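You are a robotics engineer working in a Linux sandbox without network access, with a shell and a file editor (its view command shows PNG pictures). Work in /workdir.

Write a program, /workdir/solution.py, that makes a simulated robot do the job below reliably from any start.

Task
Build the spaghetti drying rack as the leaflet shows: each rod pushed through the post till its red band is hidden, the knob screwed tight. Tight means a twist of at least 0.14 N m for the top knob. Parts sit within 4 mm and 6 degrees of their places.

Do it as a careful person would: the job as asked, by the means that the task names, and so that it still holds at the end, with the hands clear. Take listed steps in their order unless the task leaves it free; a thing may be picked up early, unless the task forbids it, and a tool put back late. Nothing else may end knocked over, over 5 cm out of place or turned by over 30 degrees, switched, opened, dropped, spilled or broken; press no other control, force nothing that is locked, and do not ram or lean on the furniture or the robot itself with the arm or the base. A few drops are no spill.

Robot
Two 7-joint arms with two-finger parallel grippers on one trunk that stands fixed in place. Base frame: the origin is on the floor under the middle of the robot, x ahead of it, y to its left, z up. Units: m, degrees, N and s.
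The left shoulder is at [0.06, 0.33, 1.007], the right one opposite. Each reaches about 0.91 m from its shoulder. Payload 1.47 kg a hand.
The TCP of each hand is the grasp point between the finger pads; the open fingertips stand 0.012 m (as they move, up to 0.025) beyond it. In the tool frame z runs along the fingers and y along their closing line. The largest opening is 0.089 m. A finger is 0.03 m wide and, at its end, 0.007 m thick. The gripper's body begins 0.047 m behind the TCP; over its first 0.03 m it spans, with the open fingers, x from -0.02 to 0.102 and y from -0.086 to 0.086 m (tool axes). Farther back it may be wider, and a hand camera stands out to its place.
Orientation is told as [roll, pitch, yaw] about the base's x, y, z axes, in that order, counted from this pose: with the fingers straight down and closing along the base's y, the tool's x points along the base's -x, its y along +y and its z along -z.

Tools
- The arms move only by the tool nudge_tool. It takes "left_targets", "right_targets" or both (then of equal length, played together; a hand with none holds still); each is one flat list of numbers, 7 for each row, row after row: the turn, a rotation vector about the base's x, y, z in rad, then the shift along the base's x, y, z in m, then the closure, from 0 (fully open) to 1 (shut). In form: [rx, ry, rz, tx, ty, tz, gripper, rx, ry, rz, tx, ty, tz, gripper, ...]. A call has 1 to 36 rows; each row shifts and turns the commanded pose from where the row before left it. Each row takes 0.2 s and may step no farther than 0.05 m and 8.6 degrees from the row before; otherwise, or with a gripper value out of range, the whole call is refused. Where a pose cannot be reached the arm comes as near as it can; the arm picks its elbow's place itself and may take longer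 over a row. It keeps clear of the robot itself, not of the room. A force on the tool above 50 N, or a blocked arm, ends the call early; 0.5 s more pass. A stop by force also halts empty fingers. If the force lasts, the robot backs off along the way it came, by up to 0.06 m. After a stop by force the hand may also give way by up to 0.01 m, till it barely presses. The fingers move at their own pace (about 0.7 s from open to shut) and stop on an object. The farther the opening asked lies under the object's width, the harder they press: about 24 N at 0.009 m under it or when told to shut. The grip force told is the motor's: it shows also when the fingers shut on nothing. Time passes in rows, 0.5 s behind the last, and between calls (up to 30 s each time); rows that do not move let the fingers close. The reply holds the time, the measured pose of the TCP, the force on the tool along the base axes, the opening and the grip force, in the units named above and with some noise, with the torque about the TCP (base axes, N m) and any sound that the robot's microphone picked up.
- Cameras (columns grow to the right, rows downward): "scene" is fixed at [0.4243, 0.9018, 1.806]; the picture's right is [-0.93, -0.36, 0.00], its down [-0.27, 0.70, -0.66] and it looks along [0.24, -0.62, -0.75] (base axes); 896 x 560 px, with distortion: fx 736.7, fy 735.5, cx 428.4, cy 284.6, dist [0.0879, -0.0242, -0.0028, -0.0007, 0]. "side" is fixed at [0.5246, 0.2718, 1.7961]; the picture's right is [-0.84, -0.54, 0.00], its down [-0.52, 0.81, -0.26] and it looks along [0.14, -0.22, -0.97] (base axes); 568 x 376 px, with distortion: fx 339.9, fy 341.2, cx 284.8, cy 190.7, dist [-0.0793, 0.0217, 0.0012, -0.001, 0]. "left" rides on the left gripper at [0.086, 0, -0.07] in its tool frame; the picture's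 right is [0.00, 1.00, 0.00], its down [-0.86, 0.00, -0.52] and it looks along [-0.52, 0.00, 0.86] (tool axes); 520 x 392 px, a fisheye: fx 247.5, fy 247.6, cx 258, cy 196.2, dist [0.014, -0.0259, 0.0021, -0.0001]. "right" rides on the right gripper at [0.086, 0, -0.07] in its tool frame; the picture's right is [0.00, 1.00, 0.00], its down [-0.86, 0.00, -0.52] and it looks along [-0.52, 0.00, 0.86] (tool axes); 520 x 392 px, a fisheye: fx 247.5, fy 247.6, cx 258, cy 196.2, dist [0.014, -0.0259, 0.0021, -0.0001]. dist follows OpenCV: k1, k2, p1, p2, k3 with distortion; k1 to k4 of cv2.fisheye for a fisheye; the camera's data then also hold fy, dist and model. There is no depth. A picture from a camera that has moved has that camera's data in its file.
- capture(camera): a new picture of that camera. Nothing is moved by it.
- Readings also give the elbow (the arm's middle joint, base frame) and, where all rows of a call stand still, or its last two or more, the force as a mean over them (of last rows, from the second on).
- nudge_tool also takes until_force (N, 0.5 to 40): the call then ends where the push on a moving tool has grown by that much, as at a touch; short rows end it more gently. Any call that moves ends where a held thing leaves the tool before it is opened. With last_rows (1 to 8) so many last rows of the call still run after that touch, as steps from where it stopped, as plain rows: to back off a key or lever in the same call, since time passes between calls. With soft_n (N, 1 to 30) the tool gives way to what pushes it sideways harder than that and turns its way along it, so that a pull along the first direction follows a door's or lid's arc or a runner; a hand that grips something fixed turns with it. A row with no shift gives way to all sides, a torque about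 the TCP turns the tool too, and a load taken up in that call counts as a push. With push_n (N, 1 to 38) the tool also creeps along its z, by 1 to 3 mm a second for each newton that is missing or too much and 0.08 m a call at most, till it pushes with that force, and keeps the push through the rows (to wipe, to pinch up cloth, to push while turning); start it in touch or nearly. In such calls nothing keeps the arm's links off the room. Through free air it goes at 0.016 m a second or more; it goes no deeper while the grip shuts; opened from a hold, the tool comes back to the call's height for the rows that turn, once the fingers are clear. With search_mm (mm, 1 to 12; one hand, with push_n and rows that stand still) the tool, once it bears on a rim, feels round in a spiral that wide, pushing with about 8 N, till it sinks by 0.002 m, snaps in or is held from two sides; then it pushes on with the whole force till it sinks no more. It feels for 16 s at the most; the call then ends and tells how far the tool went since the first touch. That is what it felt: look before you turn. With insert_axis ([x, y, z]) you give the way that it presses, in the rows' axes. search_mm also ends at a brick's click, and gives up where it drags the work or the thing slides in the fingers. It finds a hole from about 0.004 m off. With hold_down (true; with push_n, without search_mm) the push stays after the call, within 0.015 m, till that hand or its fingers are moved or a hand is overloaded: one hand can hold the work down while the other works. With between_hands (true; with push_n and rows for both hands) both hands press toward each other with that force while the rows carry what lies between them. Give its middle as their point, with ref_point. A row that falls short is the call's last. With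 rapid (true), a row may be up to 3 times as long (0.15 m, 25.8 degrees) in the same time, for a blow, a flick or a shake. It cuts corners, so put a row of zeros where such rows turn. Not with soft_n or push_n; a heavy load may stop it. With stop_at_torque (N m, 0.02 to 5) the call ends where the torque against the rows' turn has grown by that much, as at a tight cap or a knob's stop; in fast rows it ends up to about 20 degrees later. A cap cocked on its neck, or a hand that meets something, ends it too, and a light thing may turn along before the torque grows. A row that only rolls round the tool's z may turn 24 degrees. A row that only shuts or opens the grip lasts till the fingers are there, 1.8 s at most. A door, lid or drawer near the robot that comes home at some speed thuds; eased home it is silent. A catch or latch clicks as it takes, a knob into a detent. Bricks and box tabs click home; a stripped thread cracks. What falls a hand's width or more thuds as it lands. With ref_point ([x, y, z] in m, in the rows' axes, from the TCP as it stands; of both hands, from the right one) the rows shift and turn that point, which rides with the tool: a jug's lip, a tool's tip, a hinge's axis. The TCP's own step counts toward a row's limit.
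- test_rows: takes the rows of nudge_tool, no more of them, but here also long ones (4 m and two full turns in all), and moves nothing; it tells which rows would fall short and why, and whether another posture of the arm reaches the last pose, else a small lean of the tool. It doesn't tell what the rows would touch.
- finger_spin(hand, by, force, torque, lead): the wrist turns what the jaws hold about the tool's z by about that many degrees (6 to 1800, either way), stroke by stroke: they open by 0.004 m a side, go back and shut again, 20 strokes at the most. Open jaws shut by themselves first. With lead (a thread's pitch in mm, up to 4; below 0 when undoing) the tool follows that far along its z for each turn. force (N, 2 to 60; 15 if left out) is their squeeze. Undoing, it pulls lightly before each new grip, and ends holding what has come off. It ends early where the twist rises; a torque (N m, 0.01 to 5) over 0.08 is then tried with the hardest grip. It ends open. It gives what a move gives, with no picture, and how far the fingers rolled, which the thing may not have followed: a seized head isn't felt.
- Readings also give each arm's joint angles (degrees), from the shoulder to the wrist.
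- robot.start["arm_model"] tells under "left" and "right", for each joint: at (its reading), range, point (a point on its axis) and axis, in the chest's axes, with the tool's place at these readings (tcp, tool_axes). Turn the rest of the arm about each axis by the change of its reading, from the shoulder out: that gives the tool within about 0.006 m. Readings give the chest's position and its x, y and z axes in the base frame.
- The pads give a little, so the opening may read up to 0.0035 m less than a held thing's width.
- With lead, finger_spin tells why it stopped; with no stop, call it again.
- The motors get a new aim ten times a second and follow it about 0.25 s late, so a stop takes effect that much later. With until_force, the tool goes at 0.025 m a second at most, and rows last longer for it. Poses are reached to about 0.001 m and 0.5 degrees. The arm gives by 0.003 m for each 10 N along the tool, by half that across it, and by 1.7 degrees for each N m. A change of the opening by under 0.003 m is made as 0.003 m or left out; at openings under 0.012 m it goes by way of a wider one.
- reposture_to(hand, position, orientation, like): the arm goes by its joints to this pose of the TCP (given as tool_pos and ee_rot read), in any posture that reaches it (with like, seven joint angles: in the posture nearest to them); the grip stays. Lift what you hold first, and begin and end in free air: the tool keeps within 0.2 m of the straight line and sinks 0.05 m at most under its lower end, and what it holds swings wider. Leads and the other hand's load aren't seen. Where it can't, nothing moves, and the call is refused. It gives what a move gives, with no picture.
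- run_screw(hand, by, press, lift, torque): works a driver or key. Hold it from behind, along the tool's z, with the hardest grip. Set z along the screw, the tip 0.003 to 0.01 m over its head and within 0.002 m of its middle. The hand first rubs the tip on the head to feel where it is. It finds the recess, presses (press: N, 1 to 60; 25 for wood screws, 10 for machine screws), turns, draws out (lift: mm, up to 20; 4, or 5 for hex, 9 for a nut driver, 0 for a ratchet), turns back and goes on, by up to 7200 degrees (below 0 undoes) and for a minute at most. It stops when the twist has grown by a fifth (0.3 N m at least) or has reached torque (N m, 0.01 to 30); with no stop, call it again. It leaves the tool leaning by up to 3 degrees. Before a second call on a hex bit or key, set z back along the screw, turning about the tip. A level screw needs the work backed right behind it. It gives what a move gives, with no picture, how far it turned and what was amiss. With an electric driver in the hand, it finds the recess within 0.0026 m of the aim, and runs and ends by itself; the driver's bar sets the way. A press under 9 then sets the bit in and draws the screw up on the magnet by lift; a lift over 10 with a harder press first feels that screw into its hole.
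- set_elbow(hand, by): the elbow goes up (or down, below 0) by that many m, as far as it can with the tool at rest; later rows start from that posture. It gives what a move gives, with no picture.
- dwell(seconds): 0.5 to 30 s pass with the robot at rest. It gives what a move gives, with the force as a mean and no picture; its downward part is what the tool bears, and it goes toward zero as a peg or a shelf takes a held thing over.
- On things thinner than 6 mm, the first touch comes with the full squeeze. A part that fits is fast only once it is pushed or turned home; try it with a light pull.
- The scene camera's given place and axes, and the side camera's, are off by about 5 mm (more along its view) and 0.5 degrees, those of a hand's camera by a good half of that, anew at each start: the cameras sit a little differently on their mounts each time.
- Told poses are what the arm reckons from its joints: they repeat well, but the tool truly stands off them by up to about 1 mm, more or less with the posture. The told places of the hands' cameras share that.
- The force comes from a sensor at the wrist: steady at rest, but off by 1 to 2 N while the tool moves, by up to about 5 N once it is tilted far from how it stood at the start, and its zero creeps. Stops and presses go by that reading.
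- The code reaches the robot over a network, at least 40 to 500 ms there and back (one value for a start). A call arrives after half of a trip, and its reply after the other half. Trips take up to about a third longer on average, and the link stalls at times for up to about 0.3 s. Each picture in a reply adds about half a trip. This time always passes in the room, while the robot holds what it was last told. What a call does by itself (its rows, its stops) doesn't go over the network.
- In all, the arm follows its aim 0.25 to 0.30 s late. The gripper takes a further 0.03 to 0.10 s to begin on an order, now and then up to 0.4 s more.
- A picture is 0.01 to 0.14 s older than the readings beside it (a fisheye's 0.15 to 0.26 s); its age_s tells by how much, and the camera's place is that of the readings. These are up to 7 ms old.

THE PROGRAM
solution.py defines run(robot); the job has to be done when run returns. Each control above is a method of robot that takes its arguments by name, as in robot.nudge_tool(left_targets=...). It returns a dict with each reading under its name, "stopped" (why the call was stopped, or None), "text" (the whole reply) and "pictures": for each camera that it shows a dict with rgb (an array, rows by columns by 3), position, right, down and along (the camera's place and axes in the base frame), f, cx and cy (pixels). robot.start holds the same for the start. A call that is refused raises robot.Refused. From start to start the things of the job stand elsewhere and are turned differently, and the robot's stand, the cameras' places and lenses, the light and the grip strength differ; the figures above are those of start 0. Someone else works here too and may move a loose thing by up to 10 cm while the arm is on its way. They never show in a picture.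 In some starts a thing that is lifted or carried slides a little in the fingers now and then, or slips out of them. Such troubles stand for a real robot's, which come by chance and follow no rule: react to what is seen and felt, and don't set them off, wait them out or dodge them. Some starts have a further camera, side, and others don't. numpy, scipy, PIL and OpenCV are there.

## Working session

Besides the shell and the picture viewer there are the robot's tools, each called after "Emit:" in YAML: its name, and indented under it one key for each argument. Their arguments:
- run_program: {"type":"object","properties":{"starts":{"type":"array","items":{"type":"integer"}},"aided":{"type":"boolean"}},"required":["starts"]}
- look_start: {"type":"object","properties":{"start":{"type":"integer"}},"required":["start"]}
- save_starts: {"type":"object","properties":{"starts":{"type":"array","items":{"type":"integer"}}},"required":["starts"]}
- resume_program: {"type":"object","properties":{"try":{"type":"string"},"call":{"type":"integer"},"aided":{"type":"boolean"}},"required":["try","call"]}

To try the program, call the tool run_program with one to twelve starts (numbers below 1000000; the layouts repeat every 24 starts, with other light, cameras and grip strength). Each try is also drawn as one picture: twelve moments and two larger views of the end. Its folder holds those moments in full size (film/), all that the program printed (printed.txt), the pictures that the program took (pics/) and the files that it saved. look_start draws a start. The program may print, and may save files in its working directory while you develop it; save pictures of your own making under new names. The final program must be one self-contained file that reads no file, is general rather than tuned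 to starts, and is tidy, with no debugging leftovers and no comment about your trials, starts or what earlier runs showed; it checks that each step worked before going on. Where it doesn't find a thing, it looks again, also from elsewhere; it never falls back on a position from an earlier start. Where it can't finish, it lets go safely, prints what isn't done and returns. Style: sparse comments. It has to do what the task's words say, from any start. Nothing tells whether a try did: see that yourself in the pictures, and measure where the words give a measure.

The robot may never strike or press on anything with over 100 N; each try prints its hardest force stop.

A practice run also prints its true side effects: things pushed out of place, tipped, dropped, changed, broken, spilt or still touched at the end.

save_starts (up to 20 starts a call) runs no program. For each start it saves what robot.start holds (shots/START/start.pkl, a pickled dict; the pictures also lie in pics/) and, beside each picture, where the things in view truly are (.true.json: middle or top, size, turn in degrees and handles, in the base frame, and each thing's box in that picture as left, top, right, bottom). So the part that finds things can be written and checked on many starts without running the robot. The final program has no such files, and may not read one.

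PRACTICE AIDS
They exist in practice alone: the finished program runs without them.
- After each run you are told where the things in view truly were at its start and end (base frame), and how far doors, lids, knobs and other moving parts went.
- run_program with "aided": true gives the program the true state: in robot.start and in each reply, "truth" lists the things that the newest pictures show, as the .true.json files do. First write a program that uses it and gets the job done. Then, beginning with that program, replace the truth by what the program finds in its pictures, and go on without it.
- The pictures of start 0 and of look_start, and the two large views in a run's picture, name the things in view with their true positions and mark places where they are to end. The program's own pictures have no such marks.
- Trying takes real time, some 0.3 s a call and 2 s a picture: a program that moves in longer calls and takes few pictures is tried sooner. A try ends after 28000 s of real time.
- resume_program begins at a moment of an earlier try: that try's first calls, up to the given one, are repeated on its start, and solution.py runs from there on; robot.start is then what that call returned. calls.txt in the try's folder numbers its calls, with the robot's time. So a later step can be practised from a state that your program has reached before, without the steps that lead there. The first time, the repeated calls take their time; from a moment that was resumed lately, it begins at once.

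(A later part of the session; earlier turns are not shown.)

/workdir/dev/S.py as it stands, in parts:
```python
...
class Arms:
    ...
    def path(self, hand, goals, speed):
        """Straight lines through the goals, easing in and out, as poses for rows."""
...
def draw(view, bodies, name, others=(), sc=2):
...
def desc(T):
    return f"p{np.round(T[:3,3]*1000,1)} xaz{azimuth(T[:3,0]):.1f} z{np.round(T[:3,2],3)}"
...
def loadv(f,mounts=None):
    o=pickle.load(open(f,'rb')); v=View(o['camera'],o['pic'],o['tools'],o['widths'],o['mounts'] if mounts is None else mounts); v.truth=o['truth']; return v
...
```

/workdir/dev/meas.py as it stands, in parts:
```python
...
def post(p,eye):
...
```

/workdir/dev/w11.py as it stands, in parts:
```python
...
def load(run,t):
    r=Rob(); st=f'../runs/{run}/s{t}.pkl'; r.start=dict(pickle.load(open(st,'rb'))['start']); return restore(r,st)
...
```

```bash
cd /workdir; sh dev/short.sh 045_start226 30 86 200; cat dev/short.sh; cat dev/devtail.py | head -120
```

```text
 feel left 22 went 2.9 True F[0.2 0.2 -2.]
 feel left 19 went 1.5 True F[-0.4 -0.6 0.5]
 v22 hold upper foot 0.98 moved [0.5 0 0] [0.2 0.4 0] err [-1,-2,-1] w0.046
 v22 rack 0.89 [0.3 1. 0] [0 0 -0.8] err [0,-1,0]; 
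 feel left 22 went 3.1 True F[0.2 0.1 -2.1]
 feel left 19 went 0.9 True F[-0.6 0.2 0.3]
 v23 hold upper foot 0.96 moved [-0.2 -0.2 0] [0.2 0 0] err [0,-2,-1] w0.046
 v23 rack 0.92 [-0.7 -1.2 0.1] [0 0 0.4] err [1,0,0]; 
 feel left 21 went 2.7 True F[-0.1 0.3 -1.6]
 feel left 19 went 0.7 True F[-0.6 0.4 0.7]
 v24 hold upper foot 0.96 moved [-0.1 0 -0.2] [0 0.2 0] err [-2,-2,0] w0.046
 v24 rack 0.94 [0.5 -0.7 0] [0 0 0.2] err [0,0,0]; 
 feel left 21 went 15.4 True F[0 0.3 -1.8]
STEP the post 212.9 call 104
 v26 refit post 0.89 [-1. 0.8 0.8] [0.2 -0.3 1.2] err [-1,-1,1]
 v27 refit post 0.91 [-0.3 0 -0.2] [0.1 0 0.1] err [-1,-2,1]
 feel left 30 went 30.5 False F[0.1 0.2 0]
 v28 hold post 0.82 moved [-0.6 2.1 0.4] [-0.1 0.2 -0.1] err [-1,-2,1] w0.0357
 v30 rack 0.65 [-2.6 -1.9 -0.1] [0 0 0.4] err [0,2,0]; 
 v32 hold post 0.68 moved [0.3 -0.3 0.6] [-0.2 -0.3 0] err [-1,-2,-1] w0.0357
 v32 rack 0.64 [-0.2 1.2 -0.1] [0 0 0.1] err [1,1,0]; 
 feel left 34 went 27.9 True F[0.8 -4. -0.9]
 feel left 60 went 60.5 False F[0.2 -2.8 0]
 v36 rack 0.60 [-0.2 0.4 0.2] [0 0 0] err [2,1,0]; 
 repose right True [-47,-9,35,75,-160,-72,161] [32,-40,-17,117,-16,59,7]
STEP rod 1 289.6 call 140
 v37 rack 0.96 [4.2 -0.2 0] [0 0 -0.4] err [-1,-2,0]; 0.87 [1.2 -0.4 0.1] [0.1 -0.7 -1.5] err [0,-1,-1]; tilt 0.6
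 v38 rack 0.96 [-0.4 -0.1 0] [0 0 -0.1] err [-1,-2,0]; 0.84 [-0.4 -0.1 0] [-0.1 0 0.3] err [0,0,0]; tilt 0.6
 v39 rack 0.97 [0 0 0] [0 0 0] err [-2,-1,0]; 0.81 [-0.1 -0.1 -0.1] [0 0 0] err [0,-1,-2]; tilt 0.7
 spin -56 lift 0.0 -> -28; hand 60
 v40 rack 0.90 [-0.1 1.2 0] [0 0 0] err [-1,-2,0]; 0.86 [0.3 0.7 0] [0.5 -0.1 0.1] err [0,-1,-1]; tilt 0.6
 v41 rack 0.93 [0 0 0] [0 0 0] err [-2,0,0]; 0.82 [0 -0.1 0] [0 0 -0.2] err [0,-1,-1]; tilt 0.8
 spin -46 lift 0.0 -> -24; hand 70
 v42 rack 0.97 [-0.2 0.4 0] [0 0 0] err [-1,-1,0]; 0.88 [0.1 0.2 0] [0.3 0.3 0.4] err [0,0,0]; tilt 0.6
 v43 rack 0.96 [0 0 0] [0 0 0] err [-1,0,0]; 0.78 [0.1 0 0] [0 0 0.4] err [0,-1,-1]; tilt 1.0
 spin -22 lift 0.0 -> -13; hand 87
 v44 refit rod 0.97 [0.9 -0.9 1.5] [0 0.1 0] err [5,3,-4]
 v45 refit rod 0.95 [0 0.4 -0.2] [0.1 0 0] err [4,3,-4]
 feel right 30 went 24.4 True F[1. 0.3 0.3]
 feel right 6 went 0.2 True F[1.5 0.1 0.4]
 v46 refit rod 0.97 [0 -0.1 0.2] [0.1 0 0] err [5,3,-4]
 v47 refit rod 0.97 [-0.3 -0.3 -0.1] [-0.1 0 0] err [4,3,-4]
 feel right 30 went 29.5 False F[0.9 0.2 -0.2]
 v48 hold rod 0.95 moved [0.2 0.7 -0.1] [0.3 -0.2 -0.2] err [4,2,-5] w0.012
 v49 hold rod 0.91 moved [-0.4 0.3 -0.3] [0.1 0.1 -0.1] err [3,4,-5] w0.012
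 v49 rack 0.68 [-1.8 0.8 -0.1] [0 0 0.7] err [0,-2,0]; 0.77 [-0.6 0.4 -2.9] [-0.5 0.2 0.8] err [0,-2,-4]; tilt 0.9
 v50 hold rod 0.95 moved [-0.2 0.1 -0.1] [0 -0.1 0] err [2,4,-5] w0.012
 v50 rack 0.67 [-0.6 -0.7 0] [0 0 -0.1] err [1,-1,0]; 0.74 [-0.5 -0.9 -0.6] [0.2 0.2 0.5] err [0,-1,-5]; tilt 0.6
 feel right 16 went 17.0 False F[0.9 -0.1 -0.3]
 lead -1.5 seen -1.1
 feel right 119 went 118.8 False F[1.6 -0.1 -0.2]
 v51 hold rod 0.77 moved [0 0.1 0] [0.1 0 0] err [2,3,-4] w0.012
 v51 rack 0.74 [0.1 -3.9 0] [0 0 -0.4] err [2,3,0]; 0.75 [-1.2 -2.8 -1.] [0.7 0.3 0.1] err [2,3,-6]; tilt 0.6
 feel right 20 went 19.4 False F[1.9 -0.1 -0.1]
 v53 rack 0.62 [2.2 0 0] [0 0 -0.2] err [0,3,0]; 0.54 [0.6 -0.2 -0.5] [0.2 -0.1 -0.5] err [2,4,-6]; tilt 0.8
 band 0
 repose right True [-48,-10,35,76,-158,-71,159] [32,-40,-17,117,-16,59,7]
#!/bin/sh
# short.sh folder from to [width]
sed -n "$2,$3p" runs/$1/log.txt | sed -e 's/mm \[/ [/g' -e 's/deg / /g' -e 's/  */ /g' -e 's/\[ /[/g' -e 's/ \]/]/g' -e 's/-0\. /0 /g' -e 's/-0\.\]/0]/g' -e 's/0\. /0 /g' -e 's/0\.\]/0]/g' -e 's/, /,/g' -e 's/; the commanded pose is now the measured one//' | cut -c1-${4:-170}

# ======== dev helpers
import pickle, time, os
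np.set_printoptions(precision=4, suppress=True, linewidth=170)
def draw(view, bodies, name, others=(), sc=2):
    im = cv2.resize(view.rgb[:, :, ::-1], None, fx=sc, fy=sc, interpolation=cv2.INTER_CUBIC)
    cam = view.pose
    solids = view.solids + [(b.world(view.tools) @ at, half) for b in list(bodies)+list(others) for at, half in b.shape.solids]
    for b in bodies:
        w = b.world(view.tools); e = b.shape.edges(apply(inv(w), cam[:3, 3])); P = apply(w, e[:, :3]); h = hidden(P, cam[:3, 3], solids)
        for u, hh in zip(view.project(P), h):
            if not hh and abs(u).max()<3000:
                c=np.round(u * sc + (sc-1)/2).astype(int)
                if sc>1: cv2.circle(im, tuple(c), 1, (255, 255, 0), -1)
                elif 0<=c[0]<im.shape[1] and 0<=c[1]<im.shape[0]: im[c[1],c[0]]=(255,255,0)
    if name: cv2.imwrite(name, im)
    return im
def desc(T):
    return f"p{np.round(T[:3,3]*1000,1)} xaz{azimuth(T[:3,0]):.1f} z{np.round(T[:3,2],3)}"
def rel(T):
    v=untwist(T); return f"{np.round(v[:3]*1000,1)}mm {np.round(np.degrees(v[3:]),1)}deg"
def st(A,h,t=''):
    r=A.reading; print(f"{t} t{r['time_s']} {r[h+'_tool_pos']} {r[h+'_ee_rot']} F{r[h+'_contact_force']} T{r[h+'_wrist_torque']} w{r[h+'_width']} g{r[h+'_gripper_force']}", 'STOP' if A.stopped else '')
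_look=Arms.look; _call=Arms.call; _n=[0,0]
def look(self,camera):
    n=_n[1]; v=_look(self,camera); _n[0]+=1; self.truth=self.reading.get('truth'); v.n=_n[0]
    if _n[1]>n+1: print(f'  v{v.n} took {_n[1]-n} pictures')
    pickle.dump(dict(camera=camera,pic=self.reading['pictures'][camera],tools=v.tools,widths=v.widths,truth=self.truth,mounts=dict(self.mounts)),open(f'v{_n[0]:03d}.pkl','wb'))
    return v
def call(self,control,**kw):
    _n[1]+=1
    r=_call(self,control,**kw)
    extra=[l for l in self.text.split('\n') if not l.startswith(('left_','right_','chest','time_s')) and 'joints allow' not in l and 'stops so far' not in l and l!=self.stopped and l.strip()]
    if control=='capture': return r
    if (self.stopped and "as much as was asked" not in self.stopped) or extra: print(f"  [call {_n[1]} {control} t{self.reading['time_s']}]",self.stopped or "",extra or "",*[np.round(self.reading[h+"_joint angles"]).astype(int).tolist() for h in HANDS if "reach" in self.text and h+"_targets" in kw])
    return r
Arms.look=look; Arms.call=call
def loadv(f,mounts=None):
    o=pickle.load(open(f,'rb')); v=View(o['camera'],o['pic'],o['tools'],o['widths'],o['mounts'] if mounts is None else mounts); v.truth=o['truth']; return v
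def tru(A,name):
    return [t for t in (A.truth or []) if t['name']==name and 'centre' in t]
def trs(A,*names):
    print('   truth',[(t['name'],t['centre'],t.get('yaw'),t.get('tilt')) for n in names for t in tru(A,n)])
def terr(b,truth,tools):
    n={'feet':'lower foot','post':'rack post','rod':'drying rod','knob':'top knob'}.get(b.shape.name,b.shape.name)
    c=apply(b.world(tools),(0,0,b.shape.middle)); T=[t for t in truth or [] if t['name']==n and 'centre' in t]
    if not T: return '?'
    return np.round(min((c-t['centre'] for t in T),key=norm)*1e3).astype(int).tolist()
_play=Arms.play; _feel=Arms.feel; _ch=Workshop.check_hold; _fr=Job.fit_rack; _rf=Workshop.refit; _cs=Job.choose_site
def feel(self,hand,way,force,step=.004):
    a=self.tool(hand); r=_feel(self,hand,way,force,step); print(f'  feel {hand} {norm(way)*1e3:.0f} went {norm((self.tool(hand)-a)[:3,3])*1e3:.1f} {r} F{self.force(hand)}'); return r
def ch(self,body,views=None):
    old=body.pose
    try: _ch(self,body,views)
    finally: print(f'  v{_n[0]} hold {body.shape.name} {body.score:.2f} moved {rel(inv(body.pivot())@inv(old)@body.pose@body.pivot())} err {terr(body,self.truth,self.tools())} w{self.width(body.hand)}')
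def fr(self,views,reach=3):
    old=[b.pose for b in (self.base,self.post) if b]
    try: _fr(self,views,reach)
    finally: print(f'  v{_n[0]} rack',*[f'{b.score:.2f} {rel(inv(o)@b.pose)} err {terr(b,self.truth,self.tools())};' for b,o in zip((self.base,self.post),old)], f'tilt {angle(self.post.axis,EZ):.1f}' if self.post else '')
def rf(self,views,body,**k):
    old=body.pose
    try: _rf(self,views,body,**k)
    finally: print(f'  v{_n[0]} refit {body.shape.name} {body.score:.2f} {rel(inv(old)@body.pose)} err {terr(body,self.truth,self.tools())}')
def cs(self,*a):
    _cs(self,*a); print('  site',self.site,'room',self.room([b for b in self.loose if isinstance(b.shape,(LowerFoot,Knob))])[0][tuple(np.round((self.site-GRID[0,0])[:2]/CELL).astype(int))])
Arms.feel=feel; Workshop.check_hold=ch; Job.fit_rack=fr; Workshop.refit=rf; Job.choose_site=cs
_sv=Job.survey
def sv(self,thorough):
    try: _sv(self,thorough)
    finally: print(f'  v{_n[0]} survey',[(b.shape.name[:3],round(b.score,2),terr(b,self.truth,self.tools())) for b in self.bodies if b.shape.name!='rod' or b.score<.8], 'rods',sum(b.shape.name=='rod' for b in self.loose))
Job.survey=sv
import builtins,sys,traceback
_run=run
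def run(robot):
    log=open('log.txt','w'); pr=builtins.print; g=globals()
    g['print']=lambda *a,**k:(pr(*a,**k,file=log),log.flush())
    t=time.time()
    try: _run(robot)
    except Exception: print(traceback.format_exc()[-900:])
    print('real',round(time.time()-t)); 
    pr(open('log.txt').read().strip().split('\n')[-2][:200])
_ns=Job.next_step; _bo=band_offset; _sp=Job.spin_rack; _ka=knob_at; _dn=Workshop.draw_near; _so=stud_offset; _mr=Job.measure_rods; _gh=Workshop.go_home; _rp=Arms.repose; _cr=Job.centre_rod; _br=Job.bring; _tr=threaded_rods
def pack(b): return b and (type(b.shape).__name__, getattr(b.shape,'rods',None), getattr(b.shape,'seated',None), b.pose, b.hand)
def unpack(t): return t and Body(Post(t[1],t[2]) if t[0]=='Post' else globals()[t[0]](), t[3], t[4])
KEEP='mounts aim closure came_from table table_edge bare site tight checks_due lift lead lost'.split()
def ns(self):
    r=_ns(self); print('STEP',r[0],self.reading['time_s'],'call',_n[1])
    if self.bare is not None:
        pickle.dump(dict({k:getattr(self,k) for k in KEEP},loose=[pack(b) for b in self.loose],rack=[pack(b) for b in (self.base,self.post,self.knob)],start={k:v for k,v in self.robot.start.items() if k not in('pictures','truth')}),open(f"s{self.reading['time_s']:.0f}.pkl",'wb'))
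    return r
def restore(robot,path):
    S=pickle.load(open(path,'rb')); now=dict(robot.start)
    for k,v in S['start'].items(): robot.start.setdefault(k,v)
    J=Job(robot)
    for k in KEEP: setattr(J,k,S.get(k,getattr(J,k)))
    J.table_edge=GRID[(J.bare[:, abs(GRID[0, :, 1]) < 0.4].mean(1) > 0.5).argmax(), 0, 0]
    J.loose=[unpack(t) for t in S['loose']]; J.base,J.post,J.knob=[unpack(t) for t in S['rack']]; J.built=[b for b in (J.base,J.post,J.knob) if b]
    return J
def true_offs(J):
    T=[t for t in J.truth or [] if 'centre' in t]; p=[t for t in T if t['name']=='rack post']; o=[]
    for k in range(J.post.shape.filled if p else 0):
        h=J.post.pose@hole_frame(k); c=[np.array(t['centre']) for t in T if t['name']=='drying rod' and abs(t['centre'][2]-h[2,3])<.009]
        o.append(round(float((c[0]-p[0]['centre']-J.post.axis*(h[2,3]-p[0]['centre'][2]))@h[:3,2]*1e3),1) if c else None)
    return o
def band_offset(*a):
    r=_bo(*a); print(f'  band {r*1e3:.0f}'); return r
def stud_offset(view,*a):
    r=_so(view,*a); print(f'    stud {view.camera} {np.round(r*1e3,1)}'); return r
def threaded_rods(view,post,known):
    r=_tr(view,post,known); print(f'    v{view.n} rods',*[f'{apply(inv(post.pose@hole_frame(k)),b.at)[2]*1e3:.1f}' if b else '-' for k,b in enumerate(r)]); return r
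def mr(self):
    try: _mr(self)
    finally: print('  offs',np.round(np.array(self.post.shape.rods)*1e3,1),'true',true_offs(self))
def cr(self,k,a):
    print('  centre',k+1); _cr(self,k,a)
def sp(self,d,lift=0):
    a=azimuth(self.post.pose[:3,0])
    try: return _sp(self,d,lift)
    finally: print(f'  spin {d:.0f} lift {lift} -> {wrap(azimuth(self.post.pose[:3,0])-a):.0f}; hand {azimuth(self.aim[LEFT][:3,0]):.0f}')
def knob_at(*a):
```

```bash
cd /workdir; cat > /tmp/t1.py <<'E'
import pickle,glob,sys,numpy as np
run=sys.argv[1]
for n in range(int(sys.argv[2]),int(sys.argv[3]),int(sys.argv[4]) if len(sys.argv)>4 else 1):
    try:o=pickle.load(open(f'runs/{run}/v{n:03d}.pkl','rb'))
    except Exception as e: continue
    T=[t for t in o['truth'] or [] if 'centre' in t]
    p=[(np.round(t['centre'],4).tolist(),t.get('yaw'),t.get('tilt')) for t in T if t['name']=='rack post']
    f=[(np.round(t['centre'],4).tolist(),t.get('yaw')) for t in T if t['name']=='lower foot']
    r=[np.round(t['centre'][2],4) for t in T if t['name']=='drying rod' and t['centre'][2]>.83]
    print(n,o['camera'],p,f,r,np.round(o['tools']['left'][:3,3],4))
E
python3 /tmp/t1.py 045_start226 33 72; cat src/c_fit.py | sed -n 60,205p
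```

```text
33 right [([0.584, 0.036, 0.935], -136.0, 0)] [([0.582, 0.033, 0.754], 45.0)] [] [0.5764 0.0431 0.9201]
34 right [([0.584, 0.036, 0.934], -136.0, 0)] [([0.582, 0.033, 0.754], 45.0)] [] [0.5765 0.043  0.92  ]
35 left [([0.582, 0.033, 0.903], -135.0, 0)] [([0.582, 0.033, 0.754], 45.0)] [] [0.5324 0.0852 0.8879]
36 right [([0.582, 0.033, 0.903], -135.0, 0)] [([0.582, 0.033, 0.754], 45.0)] [] [0.5324 0.0852 0.8879]
37 left [([0.582, 0.033, 0.903], -135.0, 0)] [([0.582, 0.033, 0.754], 45.0)] [] [0.5822 0.0315 1.1033]
38 left [([0.582, 0.033, 0.903], -135.0, 0)] [([0.582, 0.033, 0.754], 45.0)] [] [0.583  0.0334 1.0412]
39 left [([0.584, 0.035, 0.904], -163.0, 0)] [([0.584, 0.035, 0.754], 19.0)] [] [0.5839 0.0341 1.0408]
40 left [([0.584, 0.035, 0.903], -162.0, 0)] [([0.584, 0.035, 0.754], 19.0)] [] [0.5865 0.0331 1.0408]
41 left [([0.585, 0.037, 0.904], 174.0, 0)] [([0.585, 0.036, 0.754], -5.0)] [] [0.5854 0.0352 1.0409]
42 left [([0.585, 0.036, 0.903], 174.0, 0)] [([0.585, 0.036, 0.754], -5.0)] [] [0.588 0.036 1.041]
43 left [([0.585, 0.037, 0.904], 162.0, 0)] [([0.584, 0.037, 0.754], -17.0)] [] [0.5859 0.0378 1.0411]
44 right [([0.585, 0.037, 0.904], 162.0, 0)] [([0.584, 0.037, 0.754], -17.0)] [] [0.5859 0.0377 1.041 ]
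45 right [([0.585, 0.037, 0.904], 162.0, 0)] [([0.584, 0.037, 0.754], -17.0)] [] [0.5859 0.0377 1.041 ]
46 right [([0.585, 0.037, 0.904], 161.0, 0)] [([0.584, 0.037, 0.754], -17.0)] [] [0.5859 0.0377 1.041 ]
47 right [([0.585, 0.037, 0.904], 161.0, 0)] [([0.584, 0.037, 0.754], -17.0)] [] [0.5859 0.0377 1.041 ]
48 right [([0.585, 0.037, 0.904], 161.0, 0)] [([0.584, 0.037, 0.754], -17.0)] [] [0.5859 0.0377 1.041 ]
49 right [([0.585, 0.037, 0.904], 161.0, 0)] [([0.584, 0.037, 0.754], -17.0)] [np.float64(0.871)] [0.5859 0.0377 1.041 ]
50 right [([0.585, 0.037, 0.904], 161.0, 0)] [([0.584, 0.037, 0.754], -17.0)] [np.float64(0.867)] [0.5859 0.0377 1.041 ]
51 right [([0.585, 0.037, 0.904], 161.0, 0)] [([0.584, 0.037, 0.754], -17.0)] [np.float64(0.867)] [0.5858 0.0377 1.041 ]
52 left [([0.585, 0.037, 0.904], 161.0, 0)] [([0.584, 0.037, 0.754], -17.0)] [np.float64(0.866)] [0.5858 0.0376 1.041 ]
53 right [([0.585, 0.037, 0.904], 161.0, 0)] [([0.584, 0.037, 0.754], -17.0)] [np.float64(0.866)] [0.5858 0.0376 1.041 ]
54 left [([0.584, 0.036, 0.904], 151.0, 0)] [([0.586, 0.036, 0.754], -27.0)] [np.float64(0.866)] [0.5843 0.0389 1.0411]
55 left [([0.586, 0.037, 0.904], 151.0, 0)] [([0.586, 0.036, 0.754], -27.0)] [np.float64(0.866)] [0.5847 0.0359 1.0299]
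56 left [([0.587, 0.036, 0.904], 141.0, 0)] [([0.586, 0.036, 0.754], -38.0)] [np.float64(0.866)] [0.5869 0.0385 1.0268]
57 right [([0.587, 0.036, 0.904], 141.0, 0)] [([0.586, 0.036, 0.754], -38.0)] [np.float64(0.866)] [0.587  0.0386 1.0267]
58 right [([0.587, 0.036, 0.904], 141.0, 0)] [([0.586, 0.036, 0.754], -38.0)] [np.float64(0.866)] [0.587  0.0386 1.0267]
59 right [([0.587, 0.036, 0.904], 141.0, 0)] [([0.586, 0.036, 0.754], -38.0)] [np.float64(0.866)] [0.587  0.0387 1.0267]
60 right [([0.587, 0.036, 0.904], 141.0, 0)] [([0.586, 0.036, 0.754], -38.0)] [np.float64(0.866)] [0.587  0.0386 1.0267]
61 right [([0.587, 0.036, 0.904], 141.0, 0)] [([0.586, 0.036, 0.754], -38.0)] [np.float64(0.866)] [0.5869 0.0385 1.0267]
62 right [([0.587, 0.036, 0.904], 141.0, 0)] [([0.586, 0.036, 0.754], -38.0)] [np.float64(0.866)] [0.587  0.0386 1.0267]
63 right [([0.587, 0.036, 0.904], 141.0, 0)] [([0.586, 0.036, 0.754], -38.0)] [np.float64(0.866)] [0.5869 0.0385 1.0267]
64 right [([0.587, 0.036, 0.904], 141.0, 0)] [([0.586, 0.036, 0.754], -38.0)] [np.float64(0.866), np.float64(0.874)] [0.587  0.0386 1.0267]
65 right [([0.587, 0.036, 0.904], 141.0, 0)] [([0.586, 0.036, 0.754], -38.0)] [np.float64(0.866), np.float64(0.874)] [0.5869 0.0386 1.0267]
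66 left [([0.587, 0.037, 0.904], 141.0, 0)] [([0.587, 0.038, 0.754], -38.0)] [np.float64(0.866), np.float64(0.875)] [0.5874 0.0397 1.0266]
67 right [([0.587, 0.037, 0.904], 141.0, 0)] [([0.587, 0.038, 0.754], -38.0)] [np.float64(0.866), np.float64(0.875)] [0.5874 0.0397 1.0266]
68 right [([0.587, 0.037, 0.904], 141.0, 0)] [([0.587, 0.038, 0.754], -38.0)] [np.float64(0.866), np.float64(0.874)] [0.5874 0.0398 1.0265]
69 left [([0.587, 0.036, 0.905], 140.0, 1)] [([0.587, 0.038, 0.754], -39.0)] [np.float64(0.867), np.float64(0.873)] [0.5874 0.0374 1.0279]
70 right [([0.587, 0.036, 0.905], 140.0, 1)] [([0.587, 0.038, 0.754], -39.0)] [np.float64(0.867), np.float64(0.873)] [0.5874 0.0374 1.0279]
71 right [([0.587, 0.036, 0.905], 140.0, 1)] [([0.587, 0.038, 0.754], -39.0)] [np.float64(0.867), np.float64(0.873)] [0.5873 0.0374 1.028 ]
            r = np.maximum(np.hypot(x, y), 1e-9)
            t = np.arctan2(r, z)
            t2 = np.minimum(t * t, 2.0)
            s = t * (1 + t2 * (k[0] + t2 * (k[1] + t2 * (k[2] + t2 * k[3])))) / r
            u, v = x * s, y * s
        else:
            x, y = x / np.maximum(z, 1e-3), y / np.maximum(z, 1e-3)
            r2 = np.minimum(x * x + y * y, 2.0)
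            s = 1 + r2 * (k[0] + r2 * (k[1] + r2 * k[4]))
            u = x * s + 2 * k[2] * x * y + k[3] * (r2 + 2 * x * x)
            v = y * s + k[2] * (r2 + 2 * y * y) + 2 * k[3] * x * y
        return np.stack([u, v], -1) * self.focal + self.centre

    def project(self, points):
        return self.lens(apply(inv(self.pose), points))

    def inside(self, px, margin=4):
        size = np.array(self.rgb.shape[1::-1])
        ok = ((px > margin) & (px < size - 1 - margin)).all(-1)
        return ok & (norm(px - self.centre, axis=-1) < 0.49 * size[0] - margin) if self.fisheye else ok

    def sample(self, px):
        px = px.astype(np.float32)
        return cv2.remap(self.image, px[..., 0], px[..., 1], cv2.INTER_CUBIC, borderMode=cv2.BORDER_REPLICATE)

    def edge_offsets(self, px, normal, colour, reach):
        """Offset along each normal to the best edge of the expected kind, and that edge's strength."""
        span = np.ceil(reach.max()) + 2
        s = np.arange(-span, span + 0.01, 0.5)
        line = px[:, None] + s[:, None] * normal[:, None]
        along = normal[:, None, ::-1] * (-1, 1)
        profile = sum(self.sample(line + o * along) for o in (-1, 0, 1)) / 3
        slope, s = profile[:, 3:] - profile[:, :-3], (s[3:] + s[:-3]) / 2
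        size = norm(slope, axis=2)
        falls = (slope * colour[:, None]).sum(2) <= -0.04 * size * norm(colour, axis=1)[:, None]
        peaks = (size[:, 1:-1] >= size[:, 2:]) & (size[:, 1:-1] >= size[:, :-2]) & falls[:, 1:-1]
        far = abs(s[1:-1]) / reach[:, None]
        merit = np.sqrt(size[:, 1:-1]) * peaks * np.exp(-0.5 * far ** 2) * (far < 1.4)
        rows, best = np.arange(len(px)), merit.argmax(1) + 1
        a, b, c = size[rows, best - 1], size[rows, best], size[rows, best + 1]
        offset = s[best] + np.clip(0.25 * (a - c) / np.minimum(a - 2 * b + c, -1e-6), -0.25, 0.25)
        return offset, b * (merit.max(1) > 0)


def trace(view, body, scene):
    """The body's visible edges: points in the camera's frame, colours, normals in the picture, slopes, worths."""
    world, camera = body.world(view.tools), view.pose
    local, eye = inv(camera) @ world, camera[:3, 3]
    edges = body.shape.edges(inv(local)[:3, 3])
    edges = edges[view.inside(view.lens(apply(local, edges[:, :3])))]
    points = apply(world, edges[:, :3])
    alike = first_hit(points, eye, solids_of([b for b in scene if b.shape.colour == body.shape.colour], view.tools))
    unlike = view.solids + solids_of([b for b in scene if b.shape.colour != body.shape.colour], view.tools)
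    visible = (alike > 0.995) & ~hidden(points, eye, unlike)
    edges = edges[visible]
    faint = np.isfinite(alike[visible]) & (edges[:, 9:] == body.shape.colour).all(1)
    edges[faint, 9:] = ANY
    seen = moved(edges, local)
    px = view.lens(seen[:, :3])
    slopes = np.stack([(view.lens(seen[:, :3] + 1e-5 * e) - px) / 1e-5 for e in np.eye(3)], -1)
    normal = unit(np.einsum('nij,nj->ni', slopes, seen[:, 3:6]))[:, ::-1] * (-1, 1)
    normal *= np.where(np.einsum('ni,nij,nj->n', normal, slopes, seen[:, 6:9]) < 0, -1, 1)[:, None]
    gradient = np.einsum('ni,nij->nj', normal, slopes)
    return seen[:, :3], edges[:, 9:], normal, gradient, np.where(faint, 0.25, 1.0)


def measure(view, body, scene, reach):
    """For the body's visible edges: pixel errors, search ranges, strengths, worths, and slopes for twists."""
    points, colour, normal, gradient, worth = trace(view, body, scene)
    if not len(points):
        return *np.zeros((4, 0)), *np.zeros((2, 0, 6))
    ranges = np.clip(np.hypot(reach * 1e-3 * norm(gradient, axis=1), 1.3), 0, 24)
    offset, strength = view.edge_offsets(view.lens(points), normal, colour, ranges)
    pivot = inv(view.pose) @ body.world(view.tools) @ body.pivot()
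    own = gradient @ pivot[:3, :3]
    return (offset, ranges, np.clip((strength - 5) / 15, 0, 1), worth,
            np.hstack([own, np.cross(apply(inv(pivot), points), own)]),
            -np.hstack([gradient, np.cross(points, gradient)]))


def contrasts(view, body, shifts, others):
    """For each shift of the body, in its own axes, how clearly the colour falls off at each of its edges."""
    points, colour, normal, *_ = trace(view, body, [body] + [b for b in others if b is not body])
    if not len(points):
        return np.zeros((len(shifts), 1))
    px = view.lens(points + (shifts @ (inv(view.pose) @ body.world(view.tools))[:3, :3].T)[:, None])
    return np.tanh(((view.sample(px - 1.5 * normal) - view.sample(px + 1.5 * normal)) * colour).sum(2) / 40)


def slide(views, body, shifts, others=()):
    """Moves the body by the one of these shifts at which its edges show best."""
    merit = sum(contrasts(view, body, shifts, others).sum(1) for view in views)
    body.pose = body.pose @ frame(shifts[merit.argmax()])
    return merit.max()


def along(axis, span, step=0.002):
    return np.outer(np.arange(-span, span + step / 2, step), axis)


def give(mm, degrees):
    """How far a fit may move a body along and about its own axes."""
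    return np.r_[np.broadcast_to(mm, 3) * 1e-3, np.radians(np.broadcast_to(degrees, 3))]


MOUNT_GIVE, ARM_GIVE = give(3, 0.35), give((2.5, 0.3, 0.3), 0.05)


def fit(views, bodies, gives, others=(), reach=4.0, calibrate=(), mount_give=MOUNT_GIVE):
    """Fits the bodies' poses, and the mounts of the cameras named, to edges up to reach mm away."""
    sigma = np.concatenate(list(gives) + [mount_give] * len(calibrate))
    scene, mounts = list(bodies) + [b for b in others if b not in bodies], views[0].mounts
    state = np.concatenate([np.zeros(6 * len(bodies))] + [mounts[c] for c in calibrate])
    for reach in (reach, 0.7 * reach, 0.45 * reach, min(0.25 * reach, 1.5), 0.6):
        found = []
        for i, body in enumerate(bodies):
            for view in views:
                *numbers, own, camera = measure(view, body, scene, reach)
                rows = np.zeros((len(own), len(sigma) // 6, 6))
                rows[:, i] = own
                if view.camera in calibrate:
                    rows[:, len(bodies) + calibrate.index(view.camera)] = camera
                found.append((*numbers, np.full(len(own), i), rows.reshape(len(own), len(sigma))))
        error, ranges, strength, worth, owner, slopes = map(np.concatenate, zip(*found))
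        change = np.zeros(len(sigma))
        for scale in (1.0, 0.7, 0.5, 0.35, 0.35):
            w = strength * worth / (1 + ((error - slopes @ change) / (scale * ranges)) ** 2) ** 2
            information = slopes.T @ (w[:, None] * slopes) + np.diag(sigma ** -2.0)
            change = np.linalg.solve(information, slopes.T @ (w * error) - state / sigma ** 2)
        state = state + change
        for body, step in zip(bodies, change.reshape(-1, 6)):
            body.pose = body.pose @ body.pivot() @ twist(step) @ inv(body.pivot())
        mounts.update(zip(calibrate, state.reshape(-1, 6)[len(bodies):]))
    good = worth * np.sqrt(strength) * np.exp(-0.5 * ((error - slopes @ change) / (0.6 * ranges)) ** 2)
    for i, body in enumerate(bodies):
        body.score = float(good[owner == i].sum() / max(worth[owner == i].sum(), 20))


def reconcile(views, bodies, gives):
    """Shifts the last view sideways until all agree on the bodies, since an arm stands a little off its told pose."""
    drift = {views[-1].camera: np.zeros(6)}
    for view in views:
        view.told, view.mounts = view.pose, drift
    copies = [Body(body.shape, body.pose, body.hand) for body in bodies]
    fit(views, copies, gives, reach=5, calibrate=tuple(drift), mount_give=ARM_GIVE)
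    return views
```

```bash
cd /workdir; cat > /tmp/t2.py <<'E'
import re,glob,numpy as np
for d in sorted(glob.glob('runs/04[345]_start*')):
    z=[];b=[]
    for l in open(d+'/log.txt'):
        m=re.findall(r'err \[(-?\d+), (-?\d+), (-?\d+)\]',l)
        if ' rack ' in l and len(m)==2: z.append(int(m[1][2])); b.append(int(m[0][2]))
    if z: print(d[5:],len(z),'post z',min(z),int(np.median(z)),max(z),'base',min(b),max(b))
E
python3 /tmp/t2.py; sed -n 1,200p dev/pv.py; cat dev/w11.py
```

```text
043_start133 24 post z -2 -2 -1 base -1 0
043_start145 24 post z -3 -1 0 base 0 0
043_start202 82 post z -3 -1 1 base 0 0
043_start205 80 post z -3 -2 -1 base -1 0
043_start207 85 post z -2 -2 1 base -1 0
043_start210 81 post z -3 -2 2 base -1 0
043_start213 83 post z -3 -2 0 base -1 -1
043_start214 87 post z -5 -2 0 base -2 0
043_start215 80 post z -4 -2 0 base -1 0
043_start216 84 post z -2 -2 0 base -1 0
043_start217 84 post z -2 -1 3 base 0 1
044_start218 78 post z -4 -2 0 base -1 0
044_start219 90 post z -3 -2 0 base -1 0
044_start220 75 post z -3 -2 0 base -1 0
044_start221 79 post z -3 -2 0 base -1 -1
044_start222 89 post z -4 -2 0 base -2 0
044_start223 92 post z -3 -2 1 base -1 0
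044_start224 105 post z -4 -1 1 base -1 0
044_start225 82 post z -3 -2 0 base -1 0
044_start227 77 post z -3 -2 0 base -1 0
044_start228 78 post z -3 -3 -2 base -2 0
044_start233 81 post z -3 -2 0 base -1 0
044_start235 79 post z -4 -3 -1 base -1 -1
045_start224 103 post z -3 -2 0 base -1 0
045_start226 217 post z -26 -2 2 base -1 2
045_start229 82 post z -3 -2 1 base -1 0
045_start230 88 post z -3 -2 0 base -2 -1
045_start231 73 post z -12 -2 -1 base -2 -1
045_start232 80 post z -3 -2 1 base -1 0
045_start234 83 post z -2 -1 0 base 0 0
045_start236 82 post z -3 -2 0 base -1 0
045_start237 98 post z -3 -1 0 base -1 0
045_start240 78 post z -3 -2 -1 base -1 0
045_start248 73 post z -3 -2 0 base -2 -1
045_start259 85 post z -5 -3 1 base -2 -1
import sys,pickle,cv2,numpy as np
ims=[]
for a in sys.argv[2:]:
    r,n=a.split(':'); o=pickle.load(open(f'/workdir/runs/{r}/v{int(n):03d}.pkl','rb')); im=o['pic']['rgb'][...,2::-1]
    w=int(sys.argv[1]); im=cv2.resize(np.ascontiguousarray(im),(w,w*392//520),interpolation=cv2.INTER_AREA); cv2.putText(im,a[-7:]+' '+o['camera'],(4,14),0,.45,(0,255,255)); ims.append(im)
cv2.imwrite('/workdir/dev/v/a.png',np.hstack(ims))
from S import *
import S
class Rob:
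    Refused=KeyError
def load(run,t):
    r=Rob(); st=f'../runs/{run}/s{t}.pkl'; r.start=dict(pickle.load(open(st,'rb'))['start']); return restore(r,st)
if __name__=='__main__':
    J=load('038_start201',1042)
    vs=[loadv(f'../runs/038_start201/v{n}.pkl') for n in (131,135,141,144)]
    cv2.imwrite('v/a.png',np.hstack([draw(v,[J.base,J.post],None,sc=1) for v in vs[:4]]))
    print(desc(J.base.pose),desc(J.post.pose))
    J0=load('038_start201',933); print(desc(J0.base.pose),desc(J0.post.pose))
    for v in vs:
        best=[]
        for dx,dy,a in product((-.012,0,.012),(-.012,0,.012),(-8,0,8)):
            b=Body(J.base.shape,shift(dx,dy)@J.base.pose@turn(EZ,a)); fit([v],[b],[STANDING_FOOT*3],[J.post],reach=8); best.append((round(b.score,2),desc(b.pose)))
        print(v.camera,max(best))
```

```bash
cd /workdir/dev; cat > w19.py <<'E'
from w11 import *
J=load('045_start226',400)
print(desc(J.base.pose),desc(J.post.pose),J.table)
ims=[]
for n in (49,53,54):
    v=loadv(f'../runs/045_start226/v{n:03d}.pkl')
    ims.append(draw(v,[J.base,J.post],None,sc=1))
cv2.imwrite('v/a.png',cv2.resize(np.hstack(ims),None,fx=1.25,fy=1.25))
E
python3 w19.py; sed -n '/^class Post/,/^class Knob/p' ../src/b_shapes.py; grep -n ' rack ' ../runs/045_start231/log.txt | awk '{print}' | grep -E 'err \[-?[0-9]+, -?[0-9]+, -(6|7|8|9|1[0-9])\]; tilt' | cut -c1-190
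```

```text
p[583.8  40.4 739.9] xaz163.2 z[0.002 0.    1.   ] p[585.6  39.4 763.6] xaz162.3 z[0.011 0.009 1.   ] 0.7401382002469488
class Post:
    """Origin at the shoulder, z towards the stud, x along the tenon; rods tells how far each rod is off centre."""
    name, colour, axis, middle = 'post', WOOD, EZ, 0.134
    rests, grips = POST_R, (0.031, 0.039)

    def __init__(self, rods=(), seated=False):
        self.rods, self.filled, self.seated = list(rods), len(rods), seated
        self.solids = round_bar(POST_R, 0.001, POST_H - 0.001) + [box((0, 0, POST_H + 0.006), (0.002, 0.002, 0.006))]
        if seated:
            self.solids += [box(off * EZ, (0.007, 0.006, ROD_L / 2), hole_frame(k)) for k, off in enumerate(rods)]
        else:
            self.solids.append(box((0, 0, -0.013), (0.01, 0.006, 0.0125)))

    def edges(self, eye):
        edges = [flanks(POST_R, np.linspace(0.008, POST_H - 0.004, 44), eye), rim(POST_R, POST_H, 1, eye, 28)]
        t = np.arange(16) * np.pi / 8
        x, y = HOLE_R * np.cos(t), HOLE_R * np.sin(t)
        mouth = np.c_[x, y, np.sqrt(POST_R ** 2 - x ** 2)]
        tangents = unit(np.roll(mouth, -1, 0) - np.roll(mouth, 1, 0))
        normals = unit(mouth * (1, 0, 1))
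        for k in range(self.filled, RODS):
            pose = hole_frame(k)
            if pose[:3, 2] @ eye < 0:
                pose = pose @ turn(EY, 180)
            facing = (unit(apply(inv(pose), eye) - mouth) * normals).sum(1) > 0.3
            edges.append(moved(outline(mouth, tangents, (0, 0, POST_R) - mouth, PALE, facing), pose))
        if not self.seated:
            edges.append(rim(POST_R, 0, -1, eye, 28))
            x, y, z = TENON_L / 2, TENON_W / 2, 0.0005 - TENON_H
            for s in (-1, 1):
                edges.append(straight_edge((-x, s * (y - 0.0005), z), (x, s * (y - 0.0005), z), -EZ, s * EY, eye, 8))
                edges.append(straight_edge((s * (x - 0.0005), -y, z), (s * (x - 0.0005), y, z), -EZ, s * EX, eye, 5))
                edges += [straight_edge((s * x, t * y, z), (s * x, t * y, 0), s * EX, t * EY, eye, 8) for t in (-1, 1)]
        return np.vstack(edges)


class Tenon(Post):
    """The post's lower end, as it shows against the feet's wood."""

    def edges(self, eye):
        edges = np.vstack([super().edges(eye), rim(POST_R, 0, -1, eye, 40)])
        edges[:, 9:] = ANY
        return edges[edges[:, 2] < 0.05]


class Rod:
    """Origin in its middle, z along it."""
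    name, colour, axis, middle = 'rod', WOOD, EZ, 0.0
    rests, grips = ROD_R, (0.008, 0.014)
    solids = round_bar(ROD_R, 0.002 - ROD_L / 2, ROD_L / 2 - 0.002)

    def edges(self, eye):
        heights = np.linspace(0.02, ROD_L / 2 - 0.004, 18)
        edges = [flanks(ROD_R, np.r_[-heights, heights], eye), flanks(ROD_R, np.linspace(-0.01, 0.01, 4), eye, RED)]
        for s in (-1, 1):
            points, tangents, radial = circle(ROD_R, s * BAND_L / 2, 24)
            edges.append(outline(points, tangents, s * EZ, RED, (unit(eye - points) * radial).sum(1) > 0.3))
            edges.append(self.end(s, eye))
        return np.vstack(edges)

    @staticmethod
    def end(s, eye):
        """The silhouette of a chamfered end."""
        sight = unit(eye - s * ROD_L / 2 * EZ)
        cone = abs(sight[2]) < 0.7
        points, tangents, radial = circle(ROD_R - 0.0017 * cone, s * (ROD_L / 2 - 0.0017 * (not cone)), 24)
        lean = radial @ unit(sight * (1, 1, 0))
        return outline(points, tangents, s * EZ, WOOD, (lean if s * sight[2] < 0 else -lean) > 0.6)


class Knob:
50:  v44 rack 0.98 [0. 0. 0.]mm [-0.  0.  0.]deg err [-1, 1, -1]; 0.40 [0. 0. 0.]mm [-0. -0. -0.]deg err [-1, 2, -12]; tilt 0.5
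```

View /workdir/dev/v/a.png

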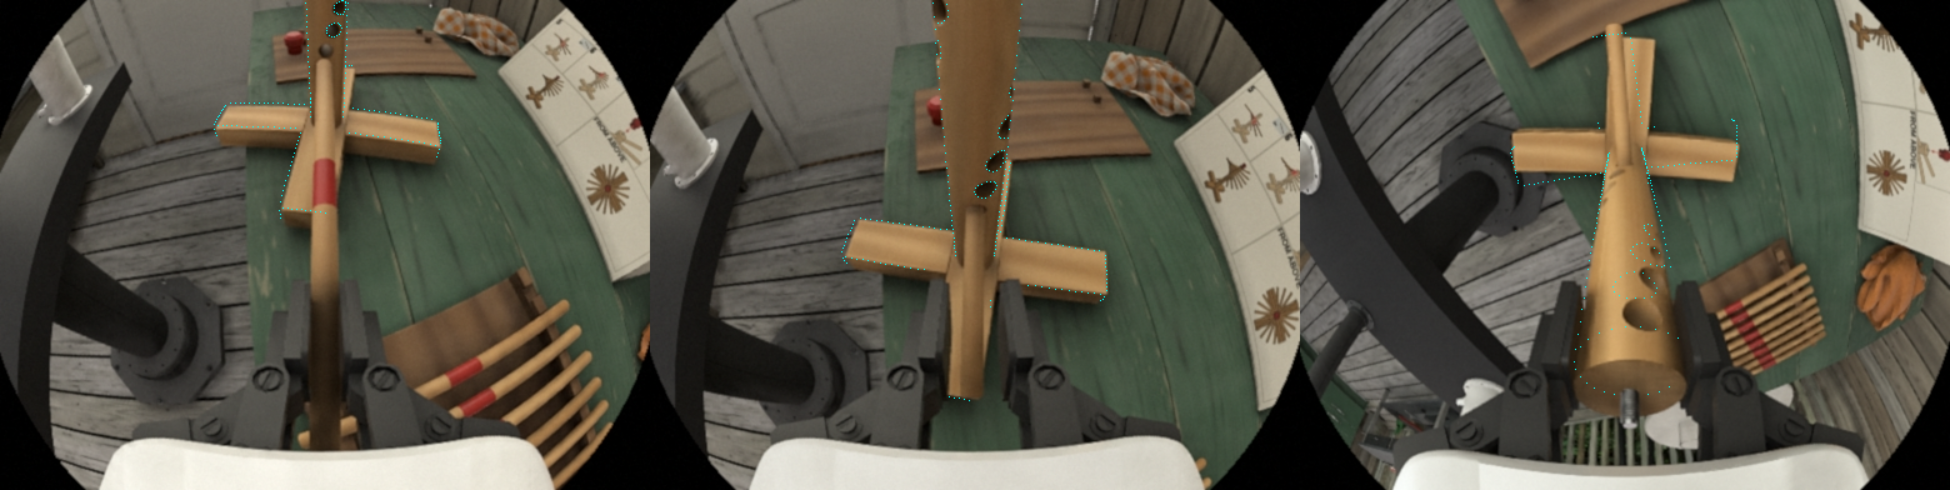

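```bash
cd /workdir; cat > /tmp/t3.py <<'E'
import re,glob,numpy as np,pickle,os
for d in sorted(glob.glob('runs/04[345]_start*')):
    e=[];h=[]
    for l in open(d+'/log.txt'):
        m=re.findall(r'err \[(-?\d+), (-?\d+), (-?\d+)\]',l)
        if 'refit rod' in l and m: e.append(list(map(int,m[0])))
        if 'hold rod' in l and m: h.append(list(map(int,m[0])))
    S=sorted(glob.glob(d+'/s*.pkl'),key=lambda f:int(os.path.basename(f)[1:-4]))
    if not e or not S: continue
    zs=[]
    for f in S:
        s=pickle.load(open(f,'rb'))
        if s['rack'][1]: zs.append(round((s['rack'][1][3][2,3]-s['rack'][0][3][2,3]-.028)*1e3,1))
    m=s['mounts']
    print(d[5:],np.median(e,0),np.median(h,0),'R',np.round(m['right'][:3]*1e3,1),np.round(np.degrees(m['right'][3:]),2),'dz',min(zs),np.median(zs),max(zs),'tab',round(s['table']*1e3-740,1))
E
python3 /tmp/t3.py; sed -n '/def first_look/,/^    def [a-z_]*(self/p' src/f_work.py; grep -n 'calibrate' src/*.py
```

```text
043_start133 [1.  0.  0.5] [1. 0. 0.] R [-0.5  0.1 -5.3] [-0.31  0.18 -0.12] dz 0.6 0.9 1.2 tab -0.1
043_start145 [-1.  1.  1.] [-1.  1.  0.] R [ 1.3 -1.4 -3.8] [-0.18  0.34  0.4 ] dz 0.2 0.7 1.6 tab -0.3
043_start202 [-2.  1. -1.] [ 0.  0. -1.] R [-0.  -0.1  2.1] [0.16 0.01 0.24] dz -0.8 0.45 1.5 tab -0.5
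043_start205 [-1.  1.  0.] [-1.  0.  0.] R [-0.4  0.7  1.2] [-0.01  0.36  0.23] dz 0.4 0.8 1.3 tab -0.7
043_start207 [0. 2. 0.] [0.  0.5 0. ] R [ 0.3  0.7 -3.1] [0.06 0.13 0.32] dz 0.5 1.1 1.5 tab 0.5
043_start210 [1. 0. 0.] [1. 0. 0.] R [-0.6 -5.1 -0.3] [-0.12  0.39 -0.41] dz -0.1 0.45 5.2 tab 0.7
043_start213 [-1.  0. -1.] [-1.  0.  0.] R [-0.2  1.2 -1.9] [-0.37  0.   -0.01] dz -0.1 0.8500000000000001 2.0 tab -0.5
043_start214 [ 0.  0. -2.] [ 0.  1. -1.] R [-0.6 -1.1  3.1] [0.11 0.17 0.41] dz 0.4 1.6 2.5 tab -0.1
043_start215 [1. 0. 0.] [1. 1. 0.] R [ 3.1 -0.8  7.2] [-0.13  0.04 -0.12] dz 0.6 2.0 2.7 tab 0.5
043_start216 [-1.  0.  0.] [-1.  0.  0.] R [ 0.2  1.7 -1.7] [-0.09  0.08  0.03] dz 0.6 0.9 1.9 tab 0.1
043_start217 [1. 2. 2.] [1. 1. 2.] R [ 1.  -1.9 -1.5] [-0.48 -0.38  0.04] dz 0.3 1.35 3.4 tab 0.8
044_start218 [ 0.  0. -1.] [ 0.  0. -1.] R [ 1.4 -2.1 -5. ] [0.04 0.05 0.  ] dz 0.3 1.0 1.4 tab -0.1
044_start219 [-1.  0.  1.] [ 0. -2.  1.] R [-3.   1.2 -8.8] [-0.44  0.42 -0.01] dz 0.4 0.5 0.9 tab -0.0
044_start220 [ 0. -1.  0.] [ 0. -1.  0.] R [ 3.8 -0.4 -4.4] [-0.05  0.23 -0.31] dz -0.8 0.35 1.2 tab -0.8
044_start221 [-3.   0.   1.5] [-1. -3.  1.] R [ 0.4  2.  -1.7] [ 0.3   0.31 -0.07] dz -0.1 0.25 2.2 tab -0.8
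044_start222 [1. 0. 0.] [0. 0. 0.] R [-0.   0.4 -3.2] [-0.19  0.41  0.16] dz 0.0 0.95 1.7 tab -1.7
044_start223 [0. 1. 0.] [ 0.  0. -1.] R [-1.   0.8  0.2] [ 0.13 -0.01 -0.05] dz 0.2 0.8 1.0 tab -0.9
044_start224 [ 0.5 -1.   1. ] [ 0.  -1.  -0.5] R [2.3 1.5 0.5] [-0.16 -0.12 -0.28] dz -0.8 1.7 3.0 tab -1.7
044_start225 [1. 0. 0.] [0. 0. 0.] R [ 0.3 -0.5 -3.9] [-0.23  0.59 -0.11] dz 0.2 0.5 1.0 tab -0.7
044_start227 [-0.5  0.   0. ] [0. 0. 0.] R [-0.1 -0.2 -1.3] [0.08 0.   0.14] dz 0.2 1.25 1.6 tab -5.1
044_start228 [0. 0. 0.] [0. 0. 0.] R [1.4 1.7 2.2] [-0.16 -0.1   0.45] dz -0.5 0.2 1.0 tab -0.7
044_start233 [ 0.   0.5 -1. ] [ 0.  0. -1.] R [ 0.1 -0.1 -2. ] [-0.05  0.22  0.28] dz 0.1 0.4 1.3 tab -0.7
044_start235 [0. 0. 0.] [ 0.  0. -1.] R [ 1.4  1.5 -0.9] [-0.16  0.02  0.28] dz -1.0 0.7 1.2 tab -1.2
045_start224 [ 1. -1.  1.] [ 0. -1.  0.] R [2.2 1.6 0.3] [-0.14 -0.07 -0.3 ] dz -1.3 1.4 2.5 tab -1.7
045_start226 [ 5.  3. -4.] [ 2.  4. -4.] R [ 0.7 -0.9  4.8] [-0.24 -0.33 -0.24] dz -21.7 1.1 2.9 tab 0.1
045_start229 [-2.  1.  0.] [-1.  0.  0.] R [-0.6  2.1 -3.2] [0.08 0.45 0.28] dz 0.0 0.7 1.9 tab -1.3
045_start230 [ 0. -1.  1.] [ 1. -2.  0.] R [ 0.6 -0.3 -1.8] [-0.21  0.09 -0.28] dz 0.2 0.8 3.4 tab -2.3
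045_start231 [-1.  0. -1.] [-1.  0. -1.] R [-2.3  0.1  2.3] [-0.39  0.05 -0.23] dz -0.1 0.75 1.7 tab -1.8
045_start232 [1. 0. 0.] [ 0.5  0.5 -1. ] R [-1.8 -0.2 -1.1] [-0.08 -0.03  0.33] dz 0.8 1.3 2.3 tab -0.7
045_start234 [-2. -1.  2.] [-1.  -2.   1.5] R [ 0.2  6.2 -2. ] [ 0.45  0.25 -0.26] dz -0.7 0.1 0.8 tab 0.5
045_start236 [0. 0. 0.] [0. 0. 0.] R [-1.5  3.  -1.9] [-0.22  0.41  0.34] dz -0.6 0.6499999999999999 0.9 tab -0.4
045_start237 [-1.5  0.   0. ] [-1.  0.  0.] R [-2.1  1.6  2.9] [0.03 0.13 0.16] dz 0.3 0.8 1.8 tab -0.0
045_start240 [-1.  1.  0.] [-1.  0.  0.] R [-2.1  0.2  6.7] [-0.19  0.26 -0.1 ] dz 0.1 0.4 0.7 tab -0.3
045_start248 [0. 1. 0.] [0. 1. 0.] R [-0.8  0.8 -4.2] [-0.39  0.01  0.05] dz 0.6 2.45 3.3 tab -1.2
045_start259 [0.  0.5 0. ] [0. 0. 0.] R [-1.6 -0.4  2.4] [0.27 0.02 0.02] dz -0.7 0.55 2.9 tab -0.3
    def first_look(self):
        """Finds the parts, the table's height and where it is bare."""
        for least in (0.78, 0.72, 0.0):
            views, scene = self.calibrate()
            bars = self.parts((LowerFoot, UpperFoot, Post))
            if sum(body.score for body in bars) >= 3 * least:
                break
        self.table = min((b.middle[2] - b.shape.rests for b in bars), default=self.table)
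        for reach in (15, 5):
            fit([scene], self.loose, [give(0.1, 0.01)] * len(self.loose), reach=reach, calibrate=('scene',))
        self.bare = bare_table(views + [scene], self.table)
        for body in self.loose:
            if body.middle[2] - body.shape.rests < self.table + 0.004:
                self.bare |= footprint(body, 0.014)
        self.table_edge = GRID[(self.bare[:, abs(GRID[0, :, 1]) < 0.4].mean(1) > 0.5).argmax(), 0, 0]

    def room(self, ignore=()):
src/c_fit.py:168:def fit(views, bodies, gives, others=(), reach=4.0, calibrate=(), mount_give=MOUNT_GIVE):
src/c_fit.py:170:    sigma = np.concatenate(list(gives) + [mount_give] * len(calibrate))
src/c_fit.py:172:    state = np.concatenate([np.zeros(6 * len(bodies))] + [mounts[c] for c in calibrate])
src/c_fit.py:180:                if view.camera in calibrate:
src/c_fit.py:181:                    rows[:, len(bodies) + calibrate.index(view.camera)] = camera
src/c_fit.py:192:        mounts.update(zip(calibrate, state.reshape(-1, 6)[len(bodies):]))
src/c_fit.py:204:    fit(views, copies, gives, reach=5, calibrate=tuple(drift), mount_give=ARM_GIVE)
src/f_work.py:202:    def calibrate(self):
src/f_work.py:218:            fit(views, self.loose, [3 * resting_give(b) for b in self.loose], reach=reach, calibrate=HANDS)
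src/f_work.py:223:        fit(views, self.loose, [resting_give(b) for b in self.loose], reach=3, calibrate=HANDS)
src/f_work.py:230:            views, scene = self.calibrate()
src/f_work.py:236:            fit([scene], self.loose, [give(0.1, 0.01)] * len(self.loose), reach=reach, calibrate=('scene',))
```

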